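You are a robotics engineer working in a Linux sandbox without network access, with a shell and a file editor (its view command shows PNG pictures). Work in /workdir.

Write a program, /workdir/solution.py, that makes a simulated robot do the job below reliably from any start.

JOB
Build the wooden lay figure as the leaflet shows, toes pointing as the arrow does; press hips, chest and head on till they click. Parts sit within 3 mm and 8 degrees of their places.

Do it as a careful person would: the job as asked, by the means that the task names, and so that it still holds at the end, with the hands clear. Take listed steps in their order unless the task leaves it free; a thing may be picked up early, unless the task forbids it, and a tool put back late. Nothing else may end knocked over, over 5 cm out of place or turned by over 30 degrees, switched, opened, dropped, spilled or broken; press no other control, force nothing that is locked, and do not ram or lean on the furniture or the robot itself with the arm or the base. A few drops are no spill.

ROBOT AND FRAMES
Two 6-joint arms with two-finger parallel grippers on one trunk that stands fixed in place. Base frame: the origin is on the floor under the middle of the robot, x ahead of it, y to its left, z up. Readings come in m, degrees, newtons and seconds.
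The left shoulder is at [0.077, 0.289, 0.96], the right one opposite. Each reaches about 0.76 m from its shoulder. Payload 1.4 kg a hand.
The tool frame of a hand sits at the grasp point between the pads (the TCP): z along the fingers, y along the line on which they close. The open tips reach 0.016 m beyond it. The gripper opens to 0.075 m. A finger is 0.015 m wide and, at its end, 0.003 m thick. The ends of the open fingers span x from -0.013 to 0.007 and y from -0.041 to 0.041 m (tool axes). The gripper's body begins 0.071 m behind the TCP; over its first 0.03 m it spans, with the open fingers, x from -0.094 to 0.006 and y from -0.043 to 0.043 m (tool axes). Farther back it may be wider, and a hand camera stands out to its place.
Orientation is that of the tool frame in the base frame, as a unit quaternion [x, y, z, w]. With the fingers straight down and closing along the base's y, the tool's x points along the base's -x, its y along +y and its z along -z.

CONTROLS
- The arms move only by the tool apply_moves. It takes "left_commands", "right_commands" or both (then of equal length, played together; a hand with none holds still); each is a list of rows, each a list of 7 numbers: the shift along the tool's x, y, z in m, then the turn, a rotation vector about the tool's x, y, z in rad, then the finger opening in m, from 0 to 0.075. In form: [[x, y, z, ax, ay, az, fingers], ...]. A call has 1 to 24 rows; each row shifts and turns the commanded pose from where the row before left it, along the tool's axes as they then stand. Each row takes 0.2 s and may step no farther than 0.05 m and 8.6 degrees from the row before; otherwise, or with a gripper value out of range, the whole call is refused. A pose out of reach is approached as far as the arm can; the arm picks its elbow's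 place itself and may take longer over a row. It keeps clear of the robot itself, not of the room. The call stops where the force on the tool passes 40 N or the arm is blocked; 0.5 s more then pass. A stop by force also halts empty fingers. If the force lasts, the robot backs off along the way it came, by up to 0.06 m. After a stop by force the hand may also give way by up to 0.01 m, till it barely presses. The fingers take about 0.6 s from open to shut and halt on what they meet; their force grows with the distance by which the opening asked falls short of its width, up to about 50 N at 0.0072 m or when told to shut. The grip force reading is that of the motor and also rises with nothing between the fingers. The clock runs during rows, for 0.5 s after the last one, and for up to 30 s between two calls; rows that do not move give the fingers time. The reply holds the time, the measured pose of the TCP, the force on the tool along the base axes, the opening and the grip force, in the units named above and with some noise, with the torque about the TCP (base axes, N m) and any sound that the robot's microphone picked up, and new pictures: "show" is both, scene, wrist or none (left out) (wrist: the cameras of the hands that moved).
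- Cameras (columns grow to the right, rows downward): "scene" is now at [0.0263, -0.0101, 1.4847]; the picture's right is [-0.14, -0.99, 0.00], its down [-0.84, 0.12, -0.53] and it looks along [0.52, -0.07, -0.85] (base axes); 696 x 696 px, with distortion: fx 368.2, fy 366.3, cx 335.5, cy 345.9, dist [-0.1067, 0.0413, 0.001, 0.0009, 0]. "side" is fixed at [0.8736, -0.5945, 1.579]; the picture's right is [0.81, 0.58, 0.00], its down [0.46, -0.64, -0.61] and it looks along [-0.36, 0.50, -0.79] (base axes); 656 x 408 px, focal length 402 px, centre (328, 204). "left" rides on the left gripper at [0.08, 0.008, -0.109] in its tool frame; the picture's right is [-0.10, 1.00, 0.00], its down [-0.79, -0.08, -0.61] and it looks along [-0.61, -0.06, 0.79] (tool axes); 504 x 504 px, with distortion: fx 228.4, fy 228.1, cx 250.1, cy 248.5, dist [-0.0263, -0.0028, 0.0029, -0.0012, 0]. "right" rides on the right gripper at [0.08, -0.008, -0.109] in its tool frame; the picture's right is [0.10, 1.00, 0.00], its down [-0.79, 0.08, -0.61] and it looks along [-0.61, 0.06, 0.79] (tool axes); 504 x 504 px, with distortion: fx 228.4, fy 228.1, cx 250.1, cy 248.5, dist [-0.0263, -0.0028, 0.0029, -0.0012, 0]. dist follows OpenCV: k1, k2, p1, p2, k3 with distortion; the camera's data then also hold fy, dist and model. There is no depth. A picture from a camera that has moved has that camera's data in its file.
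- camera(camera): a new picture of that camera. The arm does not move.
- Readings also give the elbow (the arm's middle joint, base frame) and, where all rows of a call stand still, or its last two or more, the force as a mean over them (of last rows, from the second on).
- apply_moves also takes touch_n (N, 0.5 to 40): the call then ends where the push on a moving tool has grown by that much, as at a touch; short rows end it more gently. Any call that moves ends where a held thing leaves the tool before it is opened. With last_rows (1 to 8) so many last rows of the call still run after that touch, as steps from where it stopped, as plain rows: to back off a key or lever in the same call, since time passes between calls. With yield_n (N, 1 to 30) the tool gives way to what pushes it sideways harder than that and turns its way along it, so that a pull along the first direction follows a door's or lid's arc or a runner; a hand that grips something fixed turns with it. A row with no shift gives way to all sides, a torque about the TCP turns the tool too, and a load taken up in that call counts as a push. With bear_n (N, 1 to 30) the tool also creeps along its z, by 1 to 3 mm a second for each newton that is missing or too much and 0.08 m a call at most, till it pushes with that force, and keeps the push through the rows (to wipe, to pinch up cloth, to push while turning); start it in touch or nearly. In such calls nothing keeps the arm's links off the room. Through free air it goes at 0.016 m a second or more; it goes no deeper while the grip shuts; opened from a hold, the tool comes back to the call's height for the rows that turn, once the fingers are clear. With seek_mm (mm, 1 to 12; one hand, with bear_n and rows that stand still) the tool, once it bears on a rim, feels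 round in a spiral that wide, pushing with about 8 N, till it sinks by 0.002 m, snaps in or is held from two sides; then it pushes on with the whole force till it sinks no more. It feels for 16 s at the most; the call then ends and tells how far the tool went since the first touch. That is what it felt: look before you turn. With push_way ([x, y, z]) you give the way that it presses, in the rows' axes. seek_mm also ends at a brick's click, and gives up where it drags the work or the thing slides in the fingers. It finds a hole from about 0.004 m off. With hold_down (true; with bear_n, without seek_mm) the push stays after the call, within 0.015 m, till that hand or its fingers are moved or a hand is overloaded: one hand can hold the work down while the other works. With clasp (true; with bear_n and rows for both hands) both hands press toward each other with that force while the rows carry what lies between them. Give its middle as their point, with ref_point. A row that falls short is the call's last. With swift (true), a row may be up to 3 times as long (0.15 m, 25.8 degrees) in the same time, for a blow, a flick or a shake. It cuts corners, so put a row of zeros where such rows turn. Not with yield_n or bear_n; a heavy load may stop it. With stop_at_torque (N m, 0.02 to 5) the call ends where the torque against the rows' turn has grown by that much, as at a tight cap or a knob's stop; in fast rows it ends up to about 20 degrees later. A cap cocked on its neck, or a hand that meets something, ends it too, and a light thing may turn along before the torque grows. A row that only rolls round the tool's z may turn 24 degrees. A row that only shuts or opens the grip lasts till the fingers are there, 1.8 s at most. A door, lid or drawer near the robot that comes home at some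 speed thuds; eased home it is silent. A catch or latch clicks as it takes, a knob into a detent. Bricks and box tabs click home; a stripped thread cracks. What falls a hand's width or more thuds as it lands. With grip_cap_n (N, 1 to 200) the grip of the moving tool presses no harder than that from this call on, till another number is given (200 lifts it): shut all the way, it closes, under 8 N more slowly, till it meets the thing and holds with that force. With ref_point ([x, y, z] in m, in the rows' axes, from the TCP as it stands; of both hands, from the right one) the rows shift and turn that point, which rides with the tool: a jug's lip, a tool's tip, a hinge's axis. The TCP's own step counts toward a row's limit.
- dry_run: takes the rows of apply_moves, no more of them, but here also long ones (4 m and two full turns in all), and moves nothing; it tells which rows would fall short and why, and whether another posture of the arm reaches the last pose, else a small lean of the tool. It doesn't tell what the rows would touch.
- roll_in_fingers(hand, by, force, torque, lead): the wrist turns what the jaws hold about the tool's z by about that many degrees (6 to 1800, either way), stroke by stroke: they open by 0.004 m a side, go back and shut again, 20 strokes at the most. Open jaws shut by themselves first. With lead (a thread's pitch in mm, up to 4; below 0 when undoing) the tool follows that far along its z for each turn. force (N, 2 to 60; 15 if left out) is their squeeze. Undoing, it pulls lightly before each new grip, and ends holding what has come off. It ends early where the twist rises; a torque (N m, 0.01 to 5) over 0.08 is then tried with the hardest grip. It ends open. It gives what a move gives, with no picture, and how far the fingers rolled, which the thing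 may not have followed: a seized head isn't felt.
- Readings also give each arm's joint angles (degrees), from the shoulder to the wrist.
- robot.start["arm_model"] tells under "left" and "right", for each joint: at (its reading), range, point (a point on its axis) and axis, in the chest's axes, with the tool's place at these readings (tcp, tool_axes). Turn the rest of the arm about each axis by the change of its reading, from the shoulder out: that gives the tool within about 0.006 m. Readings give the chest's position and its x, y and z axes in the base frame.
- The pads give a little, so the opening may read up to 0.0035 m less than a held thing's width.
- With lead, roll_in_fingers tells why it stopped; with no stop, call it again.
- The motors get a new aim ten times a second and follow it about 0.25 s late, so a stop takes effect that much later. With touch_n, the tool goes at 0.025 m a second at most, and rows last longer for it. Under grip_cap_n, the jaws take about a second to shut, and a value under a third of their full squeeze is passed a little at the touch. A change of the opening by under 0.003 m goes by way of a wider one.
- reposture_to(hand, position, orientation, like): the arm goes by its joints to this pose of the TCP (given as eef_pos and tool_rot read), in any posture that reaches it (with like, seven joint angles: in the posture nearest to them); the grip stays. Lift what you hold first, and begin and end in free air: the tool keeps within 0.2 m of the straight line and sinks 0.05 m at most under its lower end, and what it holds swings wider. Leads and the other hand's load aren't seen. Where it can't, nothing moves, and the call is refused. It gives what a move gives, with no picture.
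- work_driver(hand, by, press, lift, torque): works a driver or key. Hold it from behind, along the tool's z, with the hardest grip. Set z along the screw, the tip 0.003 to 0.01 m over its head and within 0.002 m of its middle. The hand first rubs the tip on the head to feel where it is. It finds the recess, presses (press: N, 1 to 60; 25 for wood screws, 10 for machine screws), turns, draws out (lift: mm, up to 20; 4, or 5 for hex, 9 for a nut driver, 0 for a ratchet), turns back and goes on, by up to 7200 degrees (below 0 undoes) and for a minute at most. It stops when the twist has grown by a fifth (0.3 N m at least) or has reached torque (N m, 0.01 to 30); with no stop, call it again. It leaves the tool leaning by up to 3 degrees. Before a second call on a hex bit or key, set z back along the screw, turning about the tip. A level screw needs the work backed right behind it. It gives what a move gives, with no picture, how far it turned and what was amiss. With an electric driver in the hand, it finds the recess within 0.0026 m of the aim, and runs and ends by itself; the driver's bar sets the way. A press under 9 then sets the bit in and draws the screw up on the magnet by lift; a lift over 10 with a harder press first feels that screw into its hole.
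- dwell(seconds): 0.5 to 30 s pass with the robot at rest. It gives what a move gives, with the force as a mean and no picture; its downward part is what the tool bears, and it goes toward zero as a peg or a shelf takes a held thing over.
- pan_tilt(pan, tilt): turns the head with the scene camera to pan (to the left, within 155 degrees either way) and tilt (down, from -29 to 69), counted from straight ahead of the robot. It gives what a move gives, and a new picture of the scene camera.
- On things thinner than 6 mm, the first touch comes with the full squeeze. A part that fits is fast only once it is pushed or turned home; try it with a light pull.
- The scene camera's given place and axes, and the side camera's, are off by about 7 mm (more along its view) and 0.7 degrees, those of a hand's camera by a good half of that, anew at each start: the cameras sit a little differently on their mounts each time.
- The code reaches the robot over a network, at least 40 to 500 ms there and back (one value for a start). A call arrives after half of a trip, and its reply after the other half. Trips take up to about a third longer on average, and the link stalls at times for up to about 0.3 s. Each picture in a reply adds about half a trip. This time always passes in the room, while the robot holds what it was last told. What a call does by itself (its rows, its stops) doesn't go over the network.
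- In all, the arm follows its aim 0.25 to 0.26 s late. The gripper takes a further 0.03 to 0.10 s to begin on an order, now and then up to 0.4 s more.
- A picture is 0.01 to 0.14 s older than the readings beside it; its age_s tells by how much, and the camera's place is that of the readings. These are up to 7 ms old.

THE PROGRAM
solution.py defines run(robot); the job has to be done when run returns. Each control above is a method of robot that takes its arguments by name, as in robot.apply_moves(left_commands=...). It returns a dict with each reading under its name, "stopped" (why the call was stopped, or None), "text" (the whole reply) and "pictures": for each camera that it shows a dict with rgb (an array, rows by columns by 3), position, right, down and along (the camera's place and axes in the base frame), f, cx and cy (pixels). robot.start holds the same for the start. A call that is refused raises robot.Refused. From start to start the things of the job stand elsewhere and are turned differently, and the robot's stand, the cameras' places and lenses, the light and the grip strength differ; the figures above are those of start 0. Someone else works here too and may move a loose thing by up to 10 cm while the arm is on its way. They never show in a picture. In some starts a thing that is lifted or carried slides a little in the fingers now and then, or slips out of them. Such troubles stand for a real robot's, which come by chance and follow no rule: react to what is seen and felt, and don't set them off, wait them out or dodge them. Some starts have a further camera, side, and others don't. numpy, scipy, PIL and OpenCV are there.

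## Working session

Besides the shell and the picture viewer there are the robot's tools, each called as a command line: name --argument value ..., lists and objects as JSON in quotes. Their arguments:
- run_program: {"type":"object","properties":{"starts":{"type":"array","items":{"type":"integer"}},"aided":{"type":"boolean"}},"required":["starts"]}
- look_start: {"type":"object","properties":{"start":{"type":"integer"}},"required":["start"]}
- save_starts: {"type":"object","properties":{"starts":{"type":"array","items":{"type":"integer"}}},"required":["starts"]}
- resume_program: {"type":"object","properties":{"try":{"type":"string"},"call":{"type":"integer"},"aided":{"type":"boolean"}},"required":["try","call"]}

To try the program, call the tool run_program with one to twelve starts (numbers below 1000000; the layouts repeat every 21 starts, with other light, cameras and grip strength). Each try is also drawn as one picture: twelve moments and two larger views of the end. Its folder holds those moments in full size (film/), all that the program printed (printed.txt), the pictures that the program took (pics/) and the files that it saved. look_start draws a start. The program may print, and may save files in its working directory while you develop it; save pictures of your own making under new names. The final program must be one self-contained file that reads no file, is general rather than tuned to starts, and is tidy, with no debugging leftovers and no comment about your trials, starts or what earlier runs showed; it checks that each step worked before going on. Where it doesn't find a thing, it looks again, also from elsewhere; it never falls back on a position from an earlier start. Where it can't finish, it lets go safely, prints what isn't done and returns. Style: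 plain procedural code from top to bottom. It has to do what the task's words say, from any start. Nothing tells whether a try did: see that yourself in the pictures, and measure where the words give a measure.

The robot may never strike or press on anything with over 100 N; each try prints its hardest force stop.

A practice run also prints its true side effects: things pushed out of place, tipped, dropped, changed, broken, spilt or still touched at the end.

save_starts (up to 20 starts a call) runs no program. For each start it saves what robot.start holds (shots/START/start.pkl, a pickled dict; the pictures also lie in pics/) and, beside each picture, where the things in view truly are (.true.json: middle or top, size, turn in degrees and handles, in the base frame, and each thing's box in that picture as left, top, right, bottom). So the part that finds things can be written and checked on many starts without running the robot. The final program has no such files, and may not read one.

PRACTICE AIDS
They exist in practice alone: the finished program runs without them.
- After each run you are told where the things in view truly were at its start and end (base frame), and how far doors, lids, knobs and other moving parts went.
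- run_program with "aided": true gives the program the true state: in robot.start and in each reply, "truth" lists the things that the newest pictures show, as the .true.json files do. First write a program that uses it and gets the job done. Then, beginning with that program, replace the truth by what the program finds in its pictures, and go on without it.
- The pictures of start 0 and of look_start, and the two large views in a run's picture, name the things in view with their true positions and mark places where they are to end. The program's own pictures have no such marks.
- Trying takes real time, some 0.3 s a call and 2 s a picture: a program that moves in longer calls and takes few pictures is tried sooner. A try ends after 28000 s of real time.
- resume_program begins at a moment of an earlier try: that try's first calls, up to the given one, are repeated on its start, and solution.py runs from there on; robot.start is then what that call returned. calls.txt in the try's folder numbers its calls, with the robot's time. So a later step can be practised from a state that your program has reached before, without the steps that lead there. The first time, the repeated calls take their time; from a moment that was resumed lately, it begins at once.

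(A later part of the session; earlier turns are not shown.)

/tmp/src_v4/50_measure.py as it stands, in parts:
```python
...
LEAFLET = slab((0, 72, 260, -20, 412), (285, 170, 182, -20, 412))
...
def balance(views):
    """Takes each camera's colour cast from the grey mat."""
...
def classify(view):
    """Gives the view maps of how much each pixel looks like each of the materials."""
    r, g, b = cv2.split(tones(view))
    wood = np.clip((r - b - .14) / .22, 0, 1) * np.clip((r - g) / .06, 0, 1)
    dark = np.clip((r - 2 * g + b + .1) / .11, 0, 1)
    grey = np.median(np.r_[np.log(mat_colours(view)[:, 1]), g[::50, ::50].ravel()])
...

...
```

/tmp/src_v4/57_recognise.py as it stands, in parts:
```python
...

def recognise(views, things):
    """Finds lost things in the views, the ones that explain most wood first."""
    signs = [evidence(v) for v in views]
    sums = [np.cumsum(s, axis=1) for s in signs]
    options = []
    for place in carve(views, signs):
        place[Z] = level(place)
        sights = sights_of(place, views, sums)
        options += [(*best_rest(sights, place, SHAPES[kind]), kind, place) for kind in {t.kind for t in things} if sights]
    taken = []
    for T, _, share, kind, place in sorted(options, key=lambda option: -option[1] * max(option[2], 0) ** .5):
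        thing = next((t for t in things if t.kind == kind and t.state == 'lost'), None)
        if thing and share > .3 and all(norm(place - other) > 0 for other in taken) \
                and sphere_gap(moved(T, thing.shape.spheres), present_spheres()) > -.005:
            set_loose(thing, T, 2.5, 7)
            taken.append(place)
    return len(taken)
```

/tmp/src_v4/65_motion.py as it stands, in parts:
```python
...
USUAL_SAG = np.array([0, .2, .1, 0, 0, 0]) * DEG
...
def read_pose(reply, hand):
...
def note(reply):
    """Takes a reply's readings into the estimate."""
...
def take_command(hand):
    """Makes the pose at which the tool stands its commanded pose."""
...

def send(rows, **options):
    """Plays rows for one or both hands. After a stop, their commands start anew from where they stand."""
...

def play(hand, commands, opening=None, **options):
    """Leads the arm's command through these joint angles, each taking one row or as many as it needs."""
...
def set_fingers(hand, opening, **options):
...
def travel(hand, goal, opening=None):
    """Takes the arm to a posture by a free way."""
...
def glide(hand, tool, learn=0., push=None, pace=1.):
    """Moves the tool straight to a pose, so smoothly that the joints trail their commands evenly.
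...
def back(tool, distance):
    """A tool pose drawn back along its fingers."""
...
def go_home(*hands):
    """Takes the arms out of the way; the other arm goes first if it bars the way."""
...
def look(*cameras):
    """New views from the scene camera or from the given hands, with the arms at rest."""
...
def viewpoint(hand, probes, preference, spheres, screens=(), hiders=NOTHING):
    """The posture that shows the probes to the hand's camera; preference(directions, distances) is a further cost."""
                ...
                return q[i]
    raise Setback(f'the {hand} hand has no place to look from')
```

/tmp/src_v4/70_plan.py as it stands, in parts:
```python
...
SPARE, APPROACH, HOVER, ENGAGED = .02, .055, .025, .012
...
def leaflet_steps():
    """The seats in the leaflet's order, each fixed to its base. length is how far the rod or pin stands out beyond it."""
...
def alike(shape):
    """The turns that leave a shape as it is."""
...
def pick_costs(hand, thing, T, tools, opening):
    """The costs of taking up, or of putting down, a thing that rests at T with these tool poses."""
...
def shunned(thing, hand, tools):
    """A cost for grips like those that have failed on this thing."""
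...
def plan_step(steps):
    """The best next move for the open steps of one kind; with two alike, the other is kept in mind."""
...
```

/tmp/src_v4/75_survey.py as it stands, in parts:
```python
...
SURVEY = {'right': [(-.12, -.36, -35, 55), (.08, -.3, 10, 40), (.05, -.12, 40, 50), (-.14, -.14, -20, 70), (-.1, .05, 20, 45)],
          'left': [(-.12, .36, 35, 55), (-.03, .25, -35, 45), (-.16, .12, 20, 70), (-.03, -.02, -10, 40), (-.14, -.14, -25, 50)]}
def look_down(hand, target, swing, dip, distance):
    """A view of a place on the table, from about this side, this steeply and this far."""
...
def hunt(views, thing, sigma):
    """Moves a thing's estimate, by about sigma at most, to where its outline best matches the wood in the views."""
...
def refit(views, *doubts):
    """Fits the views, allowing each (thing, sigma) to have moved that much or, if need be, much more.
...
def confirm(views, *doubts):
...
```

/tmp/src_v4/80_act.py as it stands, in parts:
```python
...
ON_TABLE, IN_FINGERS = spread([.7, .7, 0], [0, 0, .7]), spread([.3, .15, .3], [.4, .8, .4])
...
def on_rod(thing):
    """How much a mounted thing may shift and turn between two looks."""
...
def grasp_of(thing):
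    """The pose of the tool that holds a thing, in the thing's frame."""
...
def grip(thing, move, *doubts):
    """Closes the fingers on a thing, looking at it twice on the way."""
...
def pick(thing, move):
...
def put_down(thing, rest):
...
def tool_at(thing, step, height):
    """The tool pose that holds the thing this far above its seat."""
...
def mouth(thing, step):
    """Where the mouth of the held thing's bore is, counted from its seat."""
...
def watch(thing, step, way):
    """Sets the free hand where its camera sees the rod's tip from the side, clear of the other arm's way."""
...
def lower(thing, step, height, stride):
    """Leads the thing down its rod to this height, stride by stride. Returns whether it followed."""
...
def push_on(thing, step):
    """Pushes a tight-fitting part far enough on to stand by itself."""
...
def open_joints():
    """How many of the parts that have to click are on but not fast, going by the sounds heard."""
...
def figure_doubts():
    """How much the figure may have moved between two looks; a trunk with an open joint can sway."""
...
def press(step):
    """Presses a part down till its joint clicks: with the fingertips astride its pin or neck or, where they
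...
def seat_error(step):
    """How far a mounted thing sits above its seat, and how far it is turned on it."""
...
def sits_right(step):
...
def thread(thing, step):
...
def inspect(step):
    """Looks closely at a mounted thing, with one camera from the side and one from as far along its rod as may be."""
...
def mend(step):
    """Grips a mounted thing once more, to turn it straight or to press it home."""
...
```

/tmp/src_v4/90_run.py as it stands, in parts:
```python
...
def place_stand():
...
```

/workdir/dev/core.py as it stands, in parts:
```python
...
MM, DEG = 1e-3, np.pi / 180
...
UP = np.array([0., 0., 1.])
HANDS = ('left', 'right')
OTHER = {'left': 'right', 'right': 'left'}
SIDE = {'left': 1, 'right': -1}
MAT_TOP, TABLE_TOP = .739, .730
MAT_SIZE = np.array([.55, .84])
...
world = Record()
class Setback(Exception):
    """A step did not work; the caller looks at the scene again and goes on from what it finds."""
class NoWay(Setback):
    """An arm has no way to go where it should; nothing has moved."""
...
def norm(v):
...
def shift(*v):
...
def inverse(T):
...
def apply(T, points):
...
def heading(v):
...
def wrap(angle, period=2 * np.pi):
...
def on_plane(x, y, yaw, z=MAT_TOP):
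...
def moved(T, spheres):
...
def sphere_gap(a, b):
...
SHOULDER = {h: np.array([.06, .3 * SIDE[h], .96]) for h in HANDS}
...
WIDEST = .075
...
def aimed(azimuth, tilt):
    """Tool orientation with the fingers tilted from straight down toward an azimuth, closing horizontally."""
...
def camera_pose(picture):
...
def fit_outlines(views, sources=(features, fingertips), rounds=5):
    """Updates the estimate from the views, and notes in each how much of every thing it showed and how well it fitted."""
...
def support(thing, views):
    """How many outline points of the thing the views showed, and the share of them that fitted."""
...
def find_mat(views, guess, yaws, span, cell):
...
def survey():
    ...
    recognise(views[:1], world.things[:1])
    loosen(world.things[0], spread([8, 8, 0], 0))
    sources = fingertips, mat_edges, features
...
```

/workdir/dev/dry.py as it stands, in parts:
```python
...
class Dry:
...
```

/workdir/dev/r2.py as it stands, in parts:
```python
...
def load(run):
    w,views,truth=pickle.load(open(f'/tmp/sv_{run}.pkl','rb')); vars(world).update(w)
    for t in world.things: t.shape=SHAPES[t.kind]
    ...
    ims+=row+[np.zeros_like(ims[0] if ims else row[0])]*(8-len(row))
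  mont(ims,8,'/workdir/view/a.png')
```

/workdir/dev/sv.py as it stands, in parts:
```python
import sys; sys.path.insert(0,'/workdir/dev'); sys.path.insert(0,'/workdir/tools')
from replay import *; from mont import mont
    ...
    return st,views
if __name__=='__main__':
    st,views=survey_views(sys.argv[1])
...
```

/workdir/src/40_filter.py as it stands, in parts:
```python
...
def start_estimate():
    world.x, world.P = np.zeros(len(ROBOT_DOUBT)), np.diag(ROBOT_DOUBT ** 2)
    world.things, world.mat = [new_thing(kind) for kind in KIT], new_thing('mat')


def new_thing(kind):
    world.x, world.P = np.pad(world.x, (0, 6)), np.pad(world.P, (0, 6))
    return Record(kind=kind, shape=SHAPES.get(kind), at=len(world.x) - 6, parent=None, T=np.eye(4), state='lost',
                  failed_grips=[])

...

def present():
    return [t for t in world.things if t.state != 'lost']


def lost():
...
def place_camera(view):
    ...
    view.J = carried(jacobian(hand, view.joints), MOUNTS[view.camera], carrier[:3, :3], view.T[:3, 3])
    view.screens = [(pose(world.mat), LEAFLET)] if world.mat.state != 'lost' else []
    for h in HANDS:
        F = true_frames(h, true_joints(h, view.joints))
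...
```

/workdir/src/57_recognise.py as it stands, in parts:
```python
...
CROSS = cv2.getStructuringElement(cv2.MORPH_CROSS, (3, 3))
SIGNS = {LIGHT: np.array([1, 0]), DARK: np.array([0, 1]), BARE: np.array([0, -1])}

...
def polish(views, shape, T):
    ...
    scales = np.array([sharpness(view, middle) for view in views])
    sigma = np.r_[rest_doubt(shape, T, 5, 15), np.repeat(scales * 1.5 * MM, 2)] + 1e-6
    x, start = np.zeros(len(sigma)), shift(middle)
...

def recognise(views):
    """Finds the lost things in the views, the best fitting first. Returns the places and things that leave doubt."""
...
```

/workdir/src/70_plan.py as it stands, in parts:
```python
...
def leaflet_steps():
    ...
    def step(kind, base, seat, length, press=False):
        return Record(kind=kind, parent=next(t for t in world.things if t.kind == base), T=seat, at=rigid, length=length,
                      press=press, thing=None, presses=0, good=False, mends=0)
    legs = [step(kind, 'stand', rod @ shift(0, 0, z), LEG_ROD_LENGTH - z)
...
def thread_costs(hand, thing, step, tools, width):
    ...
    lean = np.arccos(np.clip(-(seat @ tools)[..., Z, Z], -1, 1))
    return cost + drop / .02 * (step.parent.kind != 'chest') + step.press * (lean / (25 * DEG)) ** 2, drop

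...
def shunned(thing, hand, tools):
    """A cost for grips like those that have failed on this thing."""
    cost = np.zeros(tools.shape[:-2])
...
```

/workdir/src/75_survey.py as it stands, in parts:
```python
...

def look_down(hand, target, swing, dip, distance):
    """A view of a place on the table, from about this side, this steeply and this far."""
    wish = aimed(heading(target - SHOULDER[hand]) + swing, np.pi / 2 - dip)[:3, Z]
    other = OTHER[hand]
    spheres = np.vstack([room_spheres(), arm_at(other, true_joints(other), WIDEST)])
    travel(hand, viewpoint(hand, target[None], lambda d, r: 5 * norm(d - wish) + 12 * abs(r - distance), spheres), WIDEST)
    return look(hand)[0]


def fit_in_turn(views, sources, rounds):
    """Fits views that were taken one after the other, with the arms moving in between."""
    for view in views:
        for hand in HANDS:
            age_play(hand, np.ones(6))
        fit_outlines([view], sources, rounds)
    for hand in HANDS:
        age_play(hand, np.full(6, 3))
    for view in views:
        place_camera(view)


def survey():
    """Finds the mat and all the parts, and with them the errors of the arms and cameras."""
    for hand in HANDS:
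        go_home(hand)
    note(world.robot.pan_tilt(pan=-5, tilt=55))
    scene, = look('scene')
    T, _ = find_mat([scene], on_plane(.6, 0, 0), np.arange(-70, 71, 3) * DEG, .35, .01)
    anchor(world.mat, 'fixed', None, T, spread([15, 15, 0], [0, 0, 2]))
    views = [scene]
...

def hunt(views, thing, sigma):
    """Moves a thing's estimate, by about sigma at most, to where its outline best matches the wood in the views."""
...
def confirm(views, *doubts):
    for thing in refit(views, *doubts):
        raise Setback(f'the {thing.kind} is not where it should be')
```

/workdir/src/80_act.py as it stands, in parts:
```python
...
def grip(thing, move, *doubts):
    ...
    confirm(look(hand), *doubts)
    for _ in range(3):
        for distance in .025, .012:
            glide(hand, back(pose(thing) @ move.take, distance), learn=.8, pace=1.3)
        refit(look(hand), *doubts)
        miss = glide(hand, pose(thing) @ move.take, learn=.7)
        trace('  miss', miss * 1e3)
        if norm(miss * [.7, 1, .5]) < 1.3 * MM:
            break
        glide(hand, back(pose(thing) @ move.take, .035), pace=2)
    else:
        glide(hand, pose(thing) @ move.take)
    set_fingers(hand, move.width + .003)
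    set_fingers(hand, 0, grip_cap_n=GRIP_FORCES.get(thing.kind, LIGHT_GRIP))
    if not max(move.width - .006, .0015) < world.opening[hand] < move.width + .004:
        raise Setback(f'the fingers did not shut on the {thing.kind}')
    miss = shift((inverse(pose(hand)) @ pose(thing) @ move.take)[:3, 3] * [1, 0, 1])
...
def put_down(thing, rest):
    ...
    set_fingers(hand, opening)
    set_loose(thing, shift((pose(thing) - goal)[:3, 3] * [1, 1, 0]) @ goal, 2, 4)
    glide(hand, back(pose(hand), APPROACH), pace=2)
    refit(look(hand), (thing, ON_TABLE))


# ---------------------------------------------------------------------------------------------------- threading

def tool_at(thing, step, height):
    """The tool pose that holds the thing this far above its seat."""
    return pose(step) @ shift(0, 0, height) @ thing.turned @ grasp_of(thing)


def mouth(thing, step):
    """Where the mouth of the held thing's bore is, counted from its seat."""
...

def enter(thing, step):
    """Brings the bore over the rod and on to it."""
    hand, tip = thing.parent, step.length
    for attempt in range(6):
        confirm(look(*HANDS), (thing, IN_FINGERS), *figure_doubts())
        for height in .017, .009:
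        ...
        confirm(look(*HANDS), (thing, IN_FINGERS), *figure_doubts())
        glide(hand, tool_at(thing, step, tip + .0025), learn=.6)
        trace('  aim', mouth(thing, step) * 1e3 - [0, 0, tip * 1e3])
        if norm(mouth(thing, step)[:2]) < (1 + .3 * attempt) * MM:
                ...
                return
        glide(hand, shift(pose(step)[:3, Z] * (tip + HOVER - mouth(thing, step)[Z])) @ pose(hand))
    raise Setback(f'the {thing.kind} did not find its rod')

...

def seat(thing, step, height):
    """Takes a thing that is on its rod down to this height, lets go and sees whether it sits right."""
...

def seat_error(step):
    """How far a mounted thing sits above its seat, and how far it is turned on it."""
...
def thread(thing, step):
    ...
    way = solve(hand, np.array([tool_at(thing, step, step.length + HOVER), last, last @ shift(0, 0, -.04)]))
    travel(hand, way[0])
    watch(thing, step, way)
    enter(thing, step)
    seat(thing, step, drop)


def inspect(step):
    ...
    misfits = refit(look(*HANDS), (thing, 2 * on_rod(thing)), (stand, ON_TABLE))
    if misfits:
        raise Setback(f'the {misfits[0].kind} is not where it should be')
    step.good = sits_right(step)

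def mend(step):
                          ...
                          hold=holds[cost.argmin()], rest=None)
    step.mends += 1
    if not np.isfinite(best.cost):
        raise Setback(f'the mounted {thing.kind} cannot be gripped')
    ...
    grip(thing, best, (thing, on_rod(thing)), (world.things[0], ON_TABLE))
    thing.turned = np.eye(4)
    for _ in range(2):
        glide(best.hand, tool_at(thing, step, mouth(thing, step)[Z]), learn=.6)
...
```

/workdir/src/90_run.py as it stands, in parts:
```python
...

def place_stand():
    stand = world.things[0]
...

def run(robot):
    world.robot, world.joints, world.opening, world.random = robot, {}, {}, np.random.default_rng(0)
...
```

```bash
cd /workdir; python - <<'E'
import sys; sys.path.insert(0,'/workdir/tools')
from ed import *
sub('src/50_measure.py','''    wood = np.clip((r - b - .14) / .22, 0, 1) * np.clip((r - g) / .06, 0, 1)
''','''    red, green, blue = cv2.split(cv2.GaussianBlur(view.rgb + np.float32(3), (0, 0), .7))
    overexposed = np.clip((np.minimum(g - b, np.log(green / blue)) - .07) / .12, 0, 1) * np.clip((red - 222) / 15, 0, 1)
    wood = np.maximum(np.clip((r - b - .14) / .22, 0, 1) * np.clip((r - g) / .06, 0, 1), overexposed)
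''')
sub('src/40_filter.py','''    view.screens = [(pose(world.mat), LEAFLET)] if world.mat.state != 'lost' else []
''','''    view.screens = [(np.eye(4), TRUNK[0])] + [(pose(world.mat), LEAFLET)] * (world.mat.state != 'lost')
''')
sub('src/40_filter.py','''def present():
    return [t for t in world.things if t.state != 'lost']
''','''def present():
    """The things whose places are known."""
    return [t for t in world.things if (world.stand if t.state == 'mounted' else t).state != 'lost']
''')
sub('src/40_filter.py','''    world.things, world.mat = [new_thing(kind) for kind in KIT], new_thing('mat')
''','''    world.things, world.mat = [new_thing(kind) for kind in KIT], new_thing('mat')
    world.stand = world.things[0]
''')
sub('src/40_filter.py','''state='lost',
                  failed_grips=[])''','''state='lost',
                  doubted=False, failures=[])''')
between('src/57_recognise.py','def recognise(views):',None,'''def recognise(views, things):
    """Finds lost things in the views, the best fitting first, and marks those that leave doubt.
    Returns the places with wood that nothing explains."""
    signs = [evidence(v) for v in views]
    sums = [np.cumsum(s, axis=1) for s in signs]
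    options, places = [], carve(views, signs)
    for place in places:
        sights = sights_of(place, views, sums)
        for kind, T in guesses(sights, place, sorted({t.kind for t in things})) if sights else ():
            misfit, T = polish([view for view, _ in sights], SHAPES[kind], T)
            options.append(Record(misfit=misfit, T=T, kind=kind, place=place, well_seen=sharpness(sights[0][0], place) > 600))
    options.sort(key=lambda option: option.misfit)
    world.options = options
    for option in options:
        thing = next((t for t in things if t.kind == option.kind and t.state == 'lost'), None)
        if thing and option.misfit < WORST_MISFIT and any(place is option.place for place in places) \\
                and sphere_gap(moved(option.T, thing.shape.spheres), present_spheres()) > -.005:
            rival = min([1] + [o.misfit for o in options if o.place is option.place
                               and not (o.kind == option.kind and turned_alike(thing.shape, option.T, o.T))])
            if thing is world.stand and any(t.state == 'mounted' for t in world.things):
                option.T[:3, :3] = pose(thing)[:3, :3]
            set_loose(thing, option.T, 2.5, 7)
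            thing.doubted = not (option.well_seen and upright(option.T) and option.misfit + .08 < rival
                                 and option.misfit < .25 + .2 * (thing is world.stand))
            thing.option, thing.rival = option, rival
            places = [place for place in places if place is not option.place]
    return [place for place in places if sphere_gap(np.r_[place, 0][None], present_spheres()) > .012]
''')
sub('src/57_recognise.py',"np.repeat(scales * 1.5 * MM, 2)]","np.repeat(1.2 + scales * MM, 2)]")
sub('src/57_recognise.py',"SIGNS = {","WORST_MISFIT = .7\nSIGNS = {")
E
sed -i 's/failed_grips/failures/g' src/*.py; sed -i 's/world\.things\[0\]/world.stand/g' src/7*.py src/8*.py src/9*.py
cat > dev/r1.py <<'E'
import sys,time; sys.path.insert(0,'/workdir/dev')
from sv import *
def calib(run):
    st,views=survey_views(run); balance(views); views=[classify(v) for v in views]
    recognise(views[:1],[world.stand])
    loosen(world.things[0], spread([8, 8, 0], 0))
    sources = fingertips, mat_edges, features
    fit_in_turn(views, sources, 8)
    for k in range(2):
        for thing in world.things: thing.state = 'lost'
        places=recognise(views,lost())
        if k==1: break
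        world.P[:len(ROBOT_DOUBT), :len(ROBOT_DOUBT)] += np.diag((ROBOT_DOUBT / 3) ** 2)
        loosen(world.mat, spread([5, 5, 0], [0, 0, .5]))
        for thing in present(): loosen(thing, spread([3, 3, 0], 0))
        fit_in_turn(views, sources, 5)
    return st,views,places
lean=lambda T: np.degrees(np.arccos(np.clip(T[2,2],-1,1)))
def report(truth,only=None):
    TT=[(KIND[t['name']],np.array(t['centre']),t) for t in truth]
    M=[(t,apply(pose(t),t.shape.middle)) for t in present()]
    bad=[]; 
    off=np.median([min([(m-c) for _,m in M],key=lambda d:norm(d[:2]))[:2] for k,c,_ in TT],axis=0)
    for k,c,tr in TT:
        t,m=min(M,key=lambda tm:norm(tm[1][:2]-c[:2]-off)); d=norm(m[:2]-c[:2]-off); T=pose(t)
        yaw=wrap(heading(T[:2,0])-tr['yaw']*DEG,2*np.pi/t.shape.ways)/DEG if t.shape.ways and upright(T) else 0
        if d>.02 or t.kind!=k or abs(lean(T)-tr['tilt'])>25 and not(t.shape.flips and abs(180-lean(T)-tr['tilt'])<25) or abs(yaw)>15: bad.append(f"{k}(tilt {tr['tilt']})@{c[:2]}->"+(f"{t.kind} lean {lean(T):.0f} yaw {yaw:.0f} misfit {t.option.misfit:.2f} {t.doubted}" if d<.02 else 'none'))
    print('  BAD',bad,'LOST',[t.kind for t in lost()])
    print('  ',', '.join(f"{t.kind}{'' if upright(pose(t)) else '~%d'%lean(pose(t))} {t.option.misfit*100:.0f}/{t.rival*100:.0f}" for t in (only if only is not None else [t for t in present() if t.doubted]) if t.state!='lost'))
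if __name__=='__main__':
    for run in sys.argv[1:] or RUNS:
        t0=time.time(); st,views,places=calib(run); print(run,len(places),'unexplained',round(time.time()-t0),'s'); report(st['truth'])
        pickle.dump(({k:v for k,v in vars(world).items() if k not in('robot','reply')},views,st['truth']),open(f'/tmp/sv_{run}.pkl','wb'))
        if run[:3]=='011':
            _,L=pickle.load(open(glob.glob(f'/workdir/runs/{run}/log/0*end.snap')[0],'rb'))
            for k in range(2):
                again=[t for t in present() if t.doubted]; P=[apply(pose(t),t.shape.middle) for t in again]+(places if lost() else [])
                new=[getview(run,n) for name,c,n in L if any(norm(c[:2]-p[:2])<.03 for p in P)]; views=views+new
                for t in again: t.state='lost'
                again=lost(); places=recognise(views,again); print('  close-ups',len(new),len(P)); report(st['truth'],again)
                if not lost(): break
            pickle.dump(({k:v for k,v in vars(world).items() if k not in('robot','reply')},views,st['truth']),open(f'/tmp/sv_{run}.pkl','wb'))
E
python tools/build.py; export OMP_NUM_THREADS=1 OPENBLAS_NUM_THREADS=1; python dev/r1.py 011_start1 011_start2 011_start3 011_start6 011_start7 013_start0 013_start15 > /tmp/o1 2>&1 & python dev/r1.py 011_start10 011_start12 011_start14 011_start16 013_start4 013_start9 012_start5; wait; cat /tmp/o1
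```

```text
011_start10 3 unexplained 22 s
  BAD ['hand(tilt 0)@[ 0.48 -0.51]->hand lean 0 yaw -18 misfit 0.20 False'] LOST []
   waist~40 20/50, knee 7/11
  close-ups 4 2
  BAD ['hand(tilt 0)@[ 0.48 -0.51]->hand lean 0 yaw -18 misfit 0.20 False'] LOST []
   waist~38 27/70, knee 2/15
011_start12 0 unexplained 22 s
  BAD [] LOST []
   forearm~100 18/25, hand 6/15, upper arm 12/19, forearm 34/41
  close-ups 8 4
  BAD [] LOST []
   forearm 7/53, hand 9/61, upper arm 8/55, forearm~93 30/62
011_start14 2 unexplained 21 s
  BAD [] LOST []
   waist~43 17/24
  close-ups 2 1
  BAD [] LOST []
   waist~43 21/42
011_start16 4 unexplained 20 s
  BAD [] LOST []
   foot 28/50
  close-ups 2 1
  BAD [] LOST []
   foot 13/37
013_start4 1 unexplained 17 s
  BAD [] LOST []
   foot 6/12, upper arm 15/26
013_start9 2 unexplained 17 s
  BAD ['hand(tilt 0)@[ 0.47 -0.45]->hand lean 0 yaw 18 misfit 0.18 True'] LOST []
   foot 7/12, foot 9/16, hand 18/30
012_start5 5 unexplained 17 s
  BAD [] LOST []
   chest 16/51
011_start1 0 unexplained 21 s
  BAD ['foot(tilt 0)@[0.36 0.34]->foot lean 176 yaw 0 misfit 0.20 True'] LOST []
   stand 36/44, foot~176 20/23, knee~89 42/45, hand 9/11
  close-ups 6 4
  BAD [] LOST []
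   stand 36/44, foot 9/26, knee~87 18/24, hand 9/61
011_start2 1 unexplained 22 s
  BAD [] LOST []
   head 20/50, foot~97 18/28
  close-ups 2 2
  BAD [] LOST []
   head 20/51, foot~94 22/59
011_start3 0 unexplained 20 s
  BAD [] LOST []
   waist 10/24, knee 9/13
  close-ups 4 2
  BAD [] LOST []
   waist 2/31, knee 7/22
011_start6 7 unexplained 21 s
  BAD [] LOST []
   knee 5/12, upper arm 20/26
  close-ups 4 2
  BAD [] LOST []
   knee 5/15, upper arm 4/76
011_start7 0 unexplained 19 s
  BAD ['hand(tilt 0)@[ 0.56 -0.41]->hand lean 0 yaw -18 misfit 0.15 True'] LOST []
   knee 5/10, foot 35/38, knee 45/51, hand 15/19
  close-ups 8 4
  BAD [] LOST []
   knee 2/18, foot 21/33, knee 3/17, hand 9/52
013_start0 3 unexplained 18 s
  BAD [] LOST []
   
013_start15 0 unexplained 16 s
  BAD [] LOST []
   
```

```bash
cd /workdir; python - <<'E'
import sys; sys.path.insert(0,'/workdir/tools')
from ed import *
# --- recognise
sub('src/57_recognise.py',"    world.options = options\n","")
sub('src/57_recognise.py','''                                 and option.misfit < .25 + .2 * (thing is world.stand))
            thing.option, thing.rival = option, rival
''','''                                 and option.misfit < .25 + .2 * (thing is world.stand) and thing.kind != 'hand')
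            trace('  found', thing.kind, option.T[:3, 3] * 100, np.array([option.T[Z, Z], option.misfit, rival]), thing.doubted)
''')
sub('src/40_filter.py',"doubted=False, failures=[])","doubted=False, failures=[], step=None)")
# --- motion
between('src/65_motion.py','def send(rows','def play(','''def grips(hand, width):
    """Whether the fingers stand as they do on a thing of this width."""
    return max(width - .006, .0015) < world.opening[hand] < width + .004


def mount(thing, step, height=0.):
    anchor(thing, 'mounted', step, pose(step) @ shift(UP * height), spread([.3, .3, 1], [.7, .7, 4 * (thing.shape.ways > 0)]))
    step.thing, step.good, thing.step = thing, False, None


def note_fall(thing):
    """A thing has left the fingers: it is taken to be on its rod or on the table below, till a look tells."""
    world.push[thing.parent], thing.doubted = np.zeros(3), True
    if thing.step:
        mount(thing, thing.step)
    else:
        set_loose(thing, shift(UP * (MAT_TOP - pose(thing)[Z, 3])) @ pose(thing), 5, 5)


def send(rows, **options):
    """Plays rows for one or both hands. After a stop, their commands start anew from where they stand."""
    reply = note(world.robot.apply_moves(**{hand + '_commands': rows[hand] for hand in rows}, **options))
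    trouble = reply['stopped']
    for hand in HANDS:
        thing = held(hand)
        if reply['stopped'] and hand in rows:
            world.aim[hand], world.sent[hand] = world.joints[hand], read_pose(reply, hand)
        if thing and not world.grip[hand] and (world.opening[hand] < max(thing.width - .008, .001) or 'left the tool' in str(trouble)):
            note_fall(thing)
            trouble = f'the {thing.kind} slipped out of the fingers'
    if trouble:
        raise Setback(trouble)
    return reply


''')
sub('src/65_motion.py','''def grips(hand, width):
    """Whether the fingers stand as they do on a thing of this width."""
    return max(width - .006, .0015) < world.opening[hand] < width + .004


''','')
sub('src/65_motion.py',"raise Setback(f'the {hand} hand has no place to look from')","raise NoWay(f'the {hand} hand has no place to look from')")
# --- survey
between('src/75_survey.py','def look_down(','def fit_in_turn(','''def look_down(hand, target, swing, dip, distance):
    """A view of a place on the table from about this side, this steeply and this far; none if the arm has no way."""
    wish = aimed(heading(target - SHOULDER[hand]) + swing * DEG, (90 - dip) * DEG)[:3, Z]
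    go_home(OTHER[hand])
    spheres, hiders = np.vstack([room_spheres(), arm_at(OTHER[hand], HOME[OTHER[hand]], WIDEST)]), present_spheres()
    try:
        travel(hand, viewpoint(hand, target[None], lambda d, r: 5 * norm(d - wish) + 12 * abs(r - distance), spheres,
                               hiders=hiders[norm(hiders[:, :2] - target[:2]) > .03] * [1, 1, 1, distance < .2]), WIDEST)
    except NoWay:
        return []
    return look(hand)


def look_round():
    """Views from both hands that cover the mat; they differ a little from time to time."""
    return [view for hand in HANDS for x, y, swing, dip in SURVEY[hand]
            for view in look_down(hand, apply(pose(world.mat), np.array([x, y, 0])), swing + world.random.normal() * 8, dip, .3)]


def look_closely(place):
    """Two near views of a place on the table."""
    for hand in sorted(HANDS, key=lambda h: -SIDE[h] * place[Y]):
        views = [view for swing, dip in ((25, 70), (-30, 42)) for view in look_down(hand, place, swing * SIDE[hand], dip, .15)]
        if views:
            break
    return views


''')
between('src/75_survey.py','def survey():','def hunt(','''def identify(views):
    """Finds the lost things in the views. What leaves doubt is looked at closely and judged once more."""
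    seen = []
    for last in False, False, False, True:
        sought = lost()
        last_places = np.array([pose(t)[:3, 3] for t in sought])
        strays = sorted(recognise(views, sought), key=lambda place: norm(last_places - place).min())[:2 * len(lost())]
        doubted = [t for t in sought if t.state != 'lost' and t.doubted]
        places = [apply(pose(t), t.shape.middle) for t in doubted] + strays
        places = [place for place in places if all(norm(place - other) > .025 for other in seen)]
        if last or not places:
            break
        for place in sorted(places, key=lambda place: place[Y]):
            views = views + look_closely(place)
            seen.append(place)
        for thing in doubted:
            thing.state = 'lost'
    for thing in present():
        thing.doubted = False


def survey():
    """Finds the mat and the parts, and with them the errors of the arms and cameras."""
    for thing in world.things:
        thing.state = 'lost'
    go_home(*HANDS)
    note(world.robot.pan_tilt(pan=-5, tilt=55))
    scene, = look('scene')
    T, _ = find_mat([scene], on_plane(.6, 0, 0), np.arange(-70, 71, 3) * DEG, .35, .01)
    anchor(world.mat, 'fixed', None, T, spread([15, 15, 0], [0, 0, 2]))
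    views = [scene] + look_round()
    balance(views)
    views = [classify(view) for view in views]
    for things, doubt, rounds in ([world.stand], 8, 8), (world.things, 3, 5):
        recognise(views[:len(things)], things)
        for thing in present():
            loosen(thing, spread([doubt, doubt, 0], 0))
        world.P[:len(ROBOT_DOUBT), :len(ROBOT_DOUBT)] += np.diag((ROBOT_DOUBT / 3) ** 2)
        loosen(world.mat, spread([5, 5, 0], [0, 0, .5]))
        fit_in_turn(views, (fingertips, mat_edges, features), rounds)
        for thing in world.things:
            thing.state = 'lost'
    identify(views)
    world.surveyed = True


def take_stock(thorough):
    """Checks with the scene camera that the loose things are where they should be, and looks for those that are not."""
    go_home(*HANDS)
    scene, = look('scene')
    fit_outlines([scene], (features,))
    unsure = [step for step in world.steps if step.thing and step.thing.doubted]
    for thing in present():
        shown, share = support(thing, [scene])
        trace('  stock', thing.kind, shown, round(share, 2)) if share < .6 else None
        if thing.doubted and thing.state != 'held' and thing is not world.stand or thing.state == 'loose' and shown > 7 and share < .3:
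            thing.state = 'lost'
    if lost() and not thorough:
        identify([scene])
    if lost() or thorough:
        views = [scene] + look_round()
        for thing in [t for t in present() if thorough and t.state == 'loose' and t is not world.stand]:
            thing.state = 'lost'
        identify(views) if lost() else None
    for step in unsure:
        if step.thing.state == 'lost':
            step.thing.state, step.thing.doubted = 'mounted', False
        else:
            step.thing, step.mends = None, 0
    if lost():
        raise Setback(f'the {lost()[0].kind} cannot be found')


''')
sub('src/75_survey.py','''    for thing in refit(views, *doubts):
        raise''','''    for thing in refit(views, *doubts):
        thing.doubted = thing.state != 'mounted'
        raise''')
# --- plan
sub('src/70_plan.py',"presses=0, good=False, mends=0)","presses=0, good=False, mends=0, failures=[])")
sub('src/70_plan.py',"    return cost + drop / .02 * (step.parent.kind != 'chest') + step.press * (lean / (25 * DEG)) ** 2, drop",
"    cost += shunned(step, hand, tools) + step.press * (lean / (25 * DEG)) ** 2\n    return cost + drop / .02 * (step.parent.kind != 'chest'), drop")
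sub('src/70_plan.py','''"""A cost for grips like those that have failed on this thing."""''','''"""A cost for tool poses like those that have failed on this thing or seat."""''')
# --- act
between('src/80_act.py',"    for _ in range(3):\n        for distance in .025, .012:","    set_fingers(hand, move.width + .003)",'''    for distance in .025, .012:
        glide(hand, back(pose(thing) @ move.take, distance), learn=.8, pace=1.3)
    refit(look(hand), *doubts)
    for _ in range(4):
        miss = glide(hand, pose(thing) @ move.take, learn=.7)
        trace('  miss', miss * 1e3)
        if norm(miss * [.5, 1, .5]) < 1.2 * MM:
            break
''')
sub('src/80_act.py','''        raise Setback(f'the fingers did not shut on''','''        thing.doubted = thing.state == 'loose'
        raise Setback(f'the fingers did not shut on''')
sub('src/80_act.py','''    set_loose(thing, shift((pose(thing) - goal)[:3, 3] * [1, 1, 0]) @ goal, 2, 4)
    glide(hand, back(pose(hand), APPROACH), pace=2)
    refit(look(hand), (thing, ON_TABLE))
''','''    set_loose(thing, shift((pose(thing) - goal)[:3, 3] * [1, 1, 0]) @ goal, 2, 4)
    glide(hand, back(pose(hand), APPROACH), pace=2)
    confirm(look(hand), (thing, ON_TABLE))


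def set_aside(thing):
    """Puts a held thing down on a free spot, upright if the hand can."""
    tools, rests = alike(thing.shape) @ grasp_of(thing), free_rests(thing, resting_poses(thing.shape)[::2], 6)
    costs = [pick_costs(thing.parent, thing, rest, tools, thing.width + SPARE).min() + 5 * (not upright(rest)) for rest in rests]
    if not np.isfinite(min(costs, default=np.inf)):
        raise Setback(f'there is no place to put the {thing.kind} down')
    put_down(thing, rests[np.argmin(costs)])
''')
between('src/80_act.py',"        glide(hand, tool_at(thing, step, tip + .0025), learn=.6)\n","        glide(hand, shift(pose(step)[:3, Z] * (tip + HOVER",'''        for _ in range(4):
            glide(hand, tool_at(thing, step, tip + .0035), learn=.6)
            trace('  aim', mouth(thing, step) * 1e3 - [0, 0, tip * 1e3])
            if norm(mouth(thing, step)[:2]) < .8 * MM:
                break
        lower(thing, step, max(tip - .009, .002), .006)
        confirm(look(*HANDS), (thing, IN_FINGERS), *figure_doubts())
        trace('mouth', mouth(thing, step) * 1e3 - [0, 0, tip * 1e3])
        if mouth(thing, step)[Z] < tip - (.0025 if step.press else .004) and norm(mouth(thing, step)[:2]) < .0015:
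            return
''')
sub('src/80_act.py',"        glide(hand, shift(pose(step)[:3, Z] * (tip + HOVER - mouth(thing, step)[Z])) @ pose(hand))\n","        lift_off(thing, step)\n")
sub('src/80_act.py',"    for attempt in range(6):\n","    for _ in range(5):\n")
sub('src/80_act.py','''def enter(thing, step):''','''def lift_off(thing, step):
    """Lifts the held thing along its rod till it is clear of the tip."""
    rise = max(step.length + HOVER - mouth(thing, step)[Z], 0)
    glide(thing.parent, shift(pose(step)[:3, Z] * rise) @ pose(thing.parent))


def enter(thing, step):''')
between('src/80_act.py','def seat(thing','def seat_error(','''def release(thing, step):
    """Lets go of a thing that is on its rod and draws the hand back."""
    hand, height = thing.parent, max(mouth(thing, step)[Z], 0) * (thing.kind == 'head')
    set_fingers(hand, thing.width + SPARE / 2)
    mount(thing, step, height)
    loosen(world.stand, spread([3, 3, 0], [0, 0, 3]) * (step.parent is world.stand))
    glide(hand, back(pose(hand), .04), pace=1.5)


def seat(thing, step, height):
    """Takes a thing that is on its rod down to this height, lets go and sees whether it sits right."""
    push_on(thing, step) if step.press else lower(thing, step, height, .01 if step.parent.kind == 'chest' else .03)
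    release(thing, step)
    views = look(*HANDS)
    step.good = not refit(views, (thing, on_rod(thing)), *figure_doubts()) and support(thing, views)[0] > 14 \\
        and sits_right(step) and thing.kind != 'hand'


''')
sub('src/80_act.py','''    travel(hand, way[0])
    watch(thing, step, way)
    enter(thing, step)
    seat(thing, step, drop)
''','''    step.failures.append((hand, last))
    travel(hand, way[0])
    watch(thing, step, way)
    thing.step = step
    enter(thing, step)
    seat(thing, step, drop)
    step.failures.pop()
''')
sub('src/80_act.py','''    if misfits:
        raise''','''    if misfits:
        thing.doubted = misfits[0] is thing and not step.press
        raise''')
sub('src/80_act.py',"    step.mends += 1\n","")
sub('src/80_act.py',"    thing.turned = np.eye(4)\n","    thing.turned, thing.step = np.eye(4), step\n")
open('/workdir/src/80_act.py','a').write('''

def withdraw(hand):
    """Takes a hand clear of what it was working on. A part that is well on its rod is left there."""
    thing = held(hand)
    if thing and thing.step:
        step, where = thing.step, mouth(thing, thing.step)
        if norm(where[:2]) < .002 and where[Z] < step.length - min(ENGAGED, step.length / 2):
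            release(thing, step)
        else:
            lift_off(thing, step)
            thing.step = None
    elif not thing:
        if not world.grip[hand]:
            set_fingers(hand, world.opening[hand] + .015)
        q = solve(hand, np.array([pose(hand), back(pose(hand), .04)]))
        now, then = clearance(hand, q, world.opening[hand], room_spheres()) if np.isfinite(strain(hand, q[1])) else (1, 1)
        if now < min(then, TRAVEL_GAP / 2):
            glide(hand, back(pose(hand), .04), pace=1.5)
''')
between('src/90_run.py','def run(robot):',None,'''def add_part(steps):
    """Makes one move toward filling one of these seats."""
    thing, step, move = plan_step(steps)
    pick(thing, move)
    if move.rest is None:
        thread(thing, step)
    else:
        put_down(thing, move.rest)


def build():
    """Goes on with the leaflet from wherever the figure stands. The feet are looked at once more at the end."""
    if not any(step.thing for step in world.steps):
        place_stand()
    for _ in range(150):
        empty = [step for step in world.steps if not step.thing]
        unsure = [step for step in world.steps if step.thing and not step.good and step.mends < 3]
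        if open_joints() > 0:
            step = min((s for s in world.steps if s.press and s.thing), key=lambda s: s.presses)
            if step.presses > 5:
                return
            press(step)
        elif unsure:
            unsure[0].mends += 1
            inspect(unsure[0])
            if not unsure[0].good and unsure[0].mends < 3:
                mend(unsure[0])
        elif empty:
            add_part([step for step in empty if step.kind == empty[0].kind])
        elif not world.reviewed:
            world.reviewed = True
            for step in world.steps[:2]:
                step.good, step.mends = False, 0
        else:
            return


def clear_away():
    """Puts down what the hands hold and takes them out of the way."""
    for hand in HANDS:
        withdraw(hand)
    go_home(*HANDS)
    for hand in HANDS:
        if held(hand):
            set_aside(held(hand))
            go_home(hand)


def set_up(robot):
    world.robot, world.joints, world.opening, world.random = robot, {}, {}, np.random.default_rng(0)
    world.sag, world.sounds, world.surveyed, world.reviewed = {h: USUAL_SAG for h in HANDS}, [], False, False
    start_estimate()
    note(robot.start)
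    world.aim, world.sent, world.grip, world.push = {}, {}, {h: WIDEST for h in HANDS}, {h: np.zeros(3) for h in HANDS}
    world.tint = {camera: np.ones(3) for camera in MOUNTS}
    world.mount = {h: inverse(read_pose(robot.start, h)) @ camera_pose(robot.start['pictures'][h]) for h in HANDS}
    world.steps = leaflet_steps()
    for hand in HANDS:
        take_command(hand)


def recover(thorough):
    """Frees the hands and finds out where everything is now."""
    for hand in HANDS:
        withdraw(hand)
    if not world.surveyed:
        survey()
    take_stock(thorough)
    for hand in HANDS:
        take_command(hand)
    clear_away()


def work():
    """Builds the figure, and starts again from what it finds after each setback, as long as it gets on."""
    stalls = 0
    while stalls < MOST_STALLS:
        done = sum(step.thing is not None for step in world.steps)
        try:
            recover(thorough=stalls % 3 == 2)
            return build()
        except (Setback, world.robot.Refused, ValueError) as setback:
            print('Setback:', setback)
            trace('CAUGHT', setback)
            stalls = 0 if sum(step.thing is not None for step in world.steps) > done else stalls + 1


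def run(robot):
    set_up(robot)
    work()
    for _ in range(3):
        try:
            clear_away()
            break
        except (Setback, robot.Refused) as setback:
            print('Setback:', setback)
    faults = [f'a {s.kind} is not on' if not s.thing else f'a {s.kind} may not sit right' for s in world.steps if not s.good]
    faults += ['a joint of the trunk has not clicked'] * (open_joints() > 0)
    print('Not done: ' + '; '.join(faults) if faults else 'The figure is built.')
''')
sub('src/90_run.py','def place_stand():','MOST_STALLS = 7\n\n\ndef place_stand():')
E
cat > dev/lay.py <<'E'
import sys; sys.path.insert(0,'/workdir/dev')
from r2 import *
ims=[]
for run in RUNS:
    load(run); im=np.full((400,560,3),255,np.uint8); P=lambda p:(int(280-p[1]*500),int(450-p[0]*500))
    c=apply(pose(world.mat),np.array([(-1,-1,0),(1,-1,0),(1,1,0),(-1,1,0)])*np.r_[MAT_SIZE/2,0]); cv2.fillPoly(im,[np.array([P(p) for p in c])],(225,225,225))
    c=apply(pose(world.mat),LEAFLET[0][[0,1,3,2]]); cv2.fillPoly(im,[np.array([P(p) for p in c])],(255,220,200))
    cv2.circle(im,P((.41,0)),31,(0,160,0),1); cv2.rectangle(im,P((.165,.415)),P((.1,-.415)),(90,90,90),-1)
    for t in present():
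        for s in moved(pose(t),t.shape.spheres): cv2.circle(im,P(s),max(1,int(s[3]*500)),(40,90,160),-1)
        q=P(pose(t)[:3,3]); cv2.putText(im,t.kind[:3],(q[0]+5,q[1]-4),0,.38,(0,0,0),1)
    cv2.putText(im,run,(3,14),0,.5,(0,0,255),1); ims.append(im)
mont(ims,4,'/workdir/view/a.png',.85)
E
python tools/build.py; sed -i 's/    for t in world.things: t.shape=SHAPES\[t.kind\]\n    return views,truth//' dev/r2.py; python dev/lay.py
```

```text
(no output)
```

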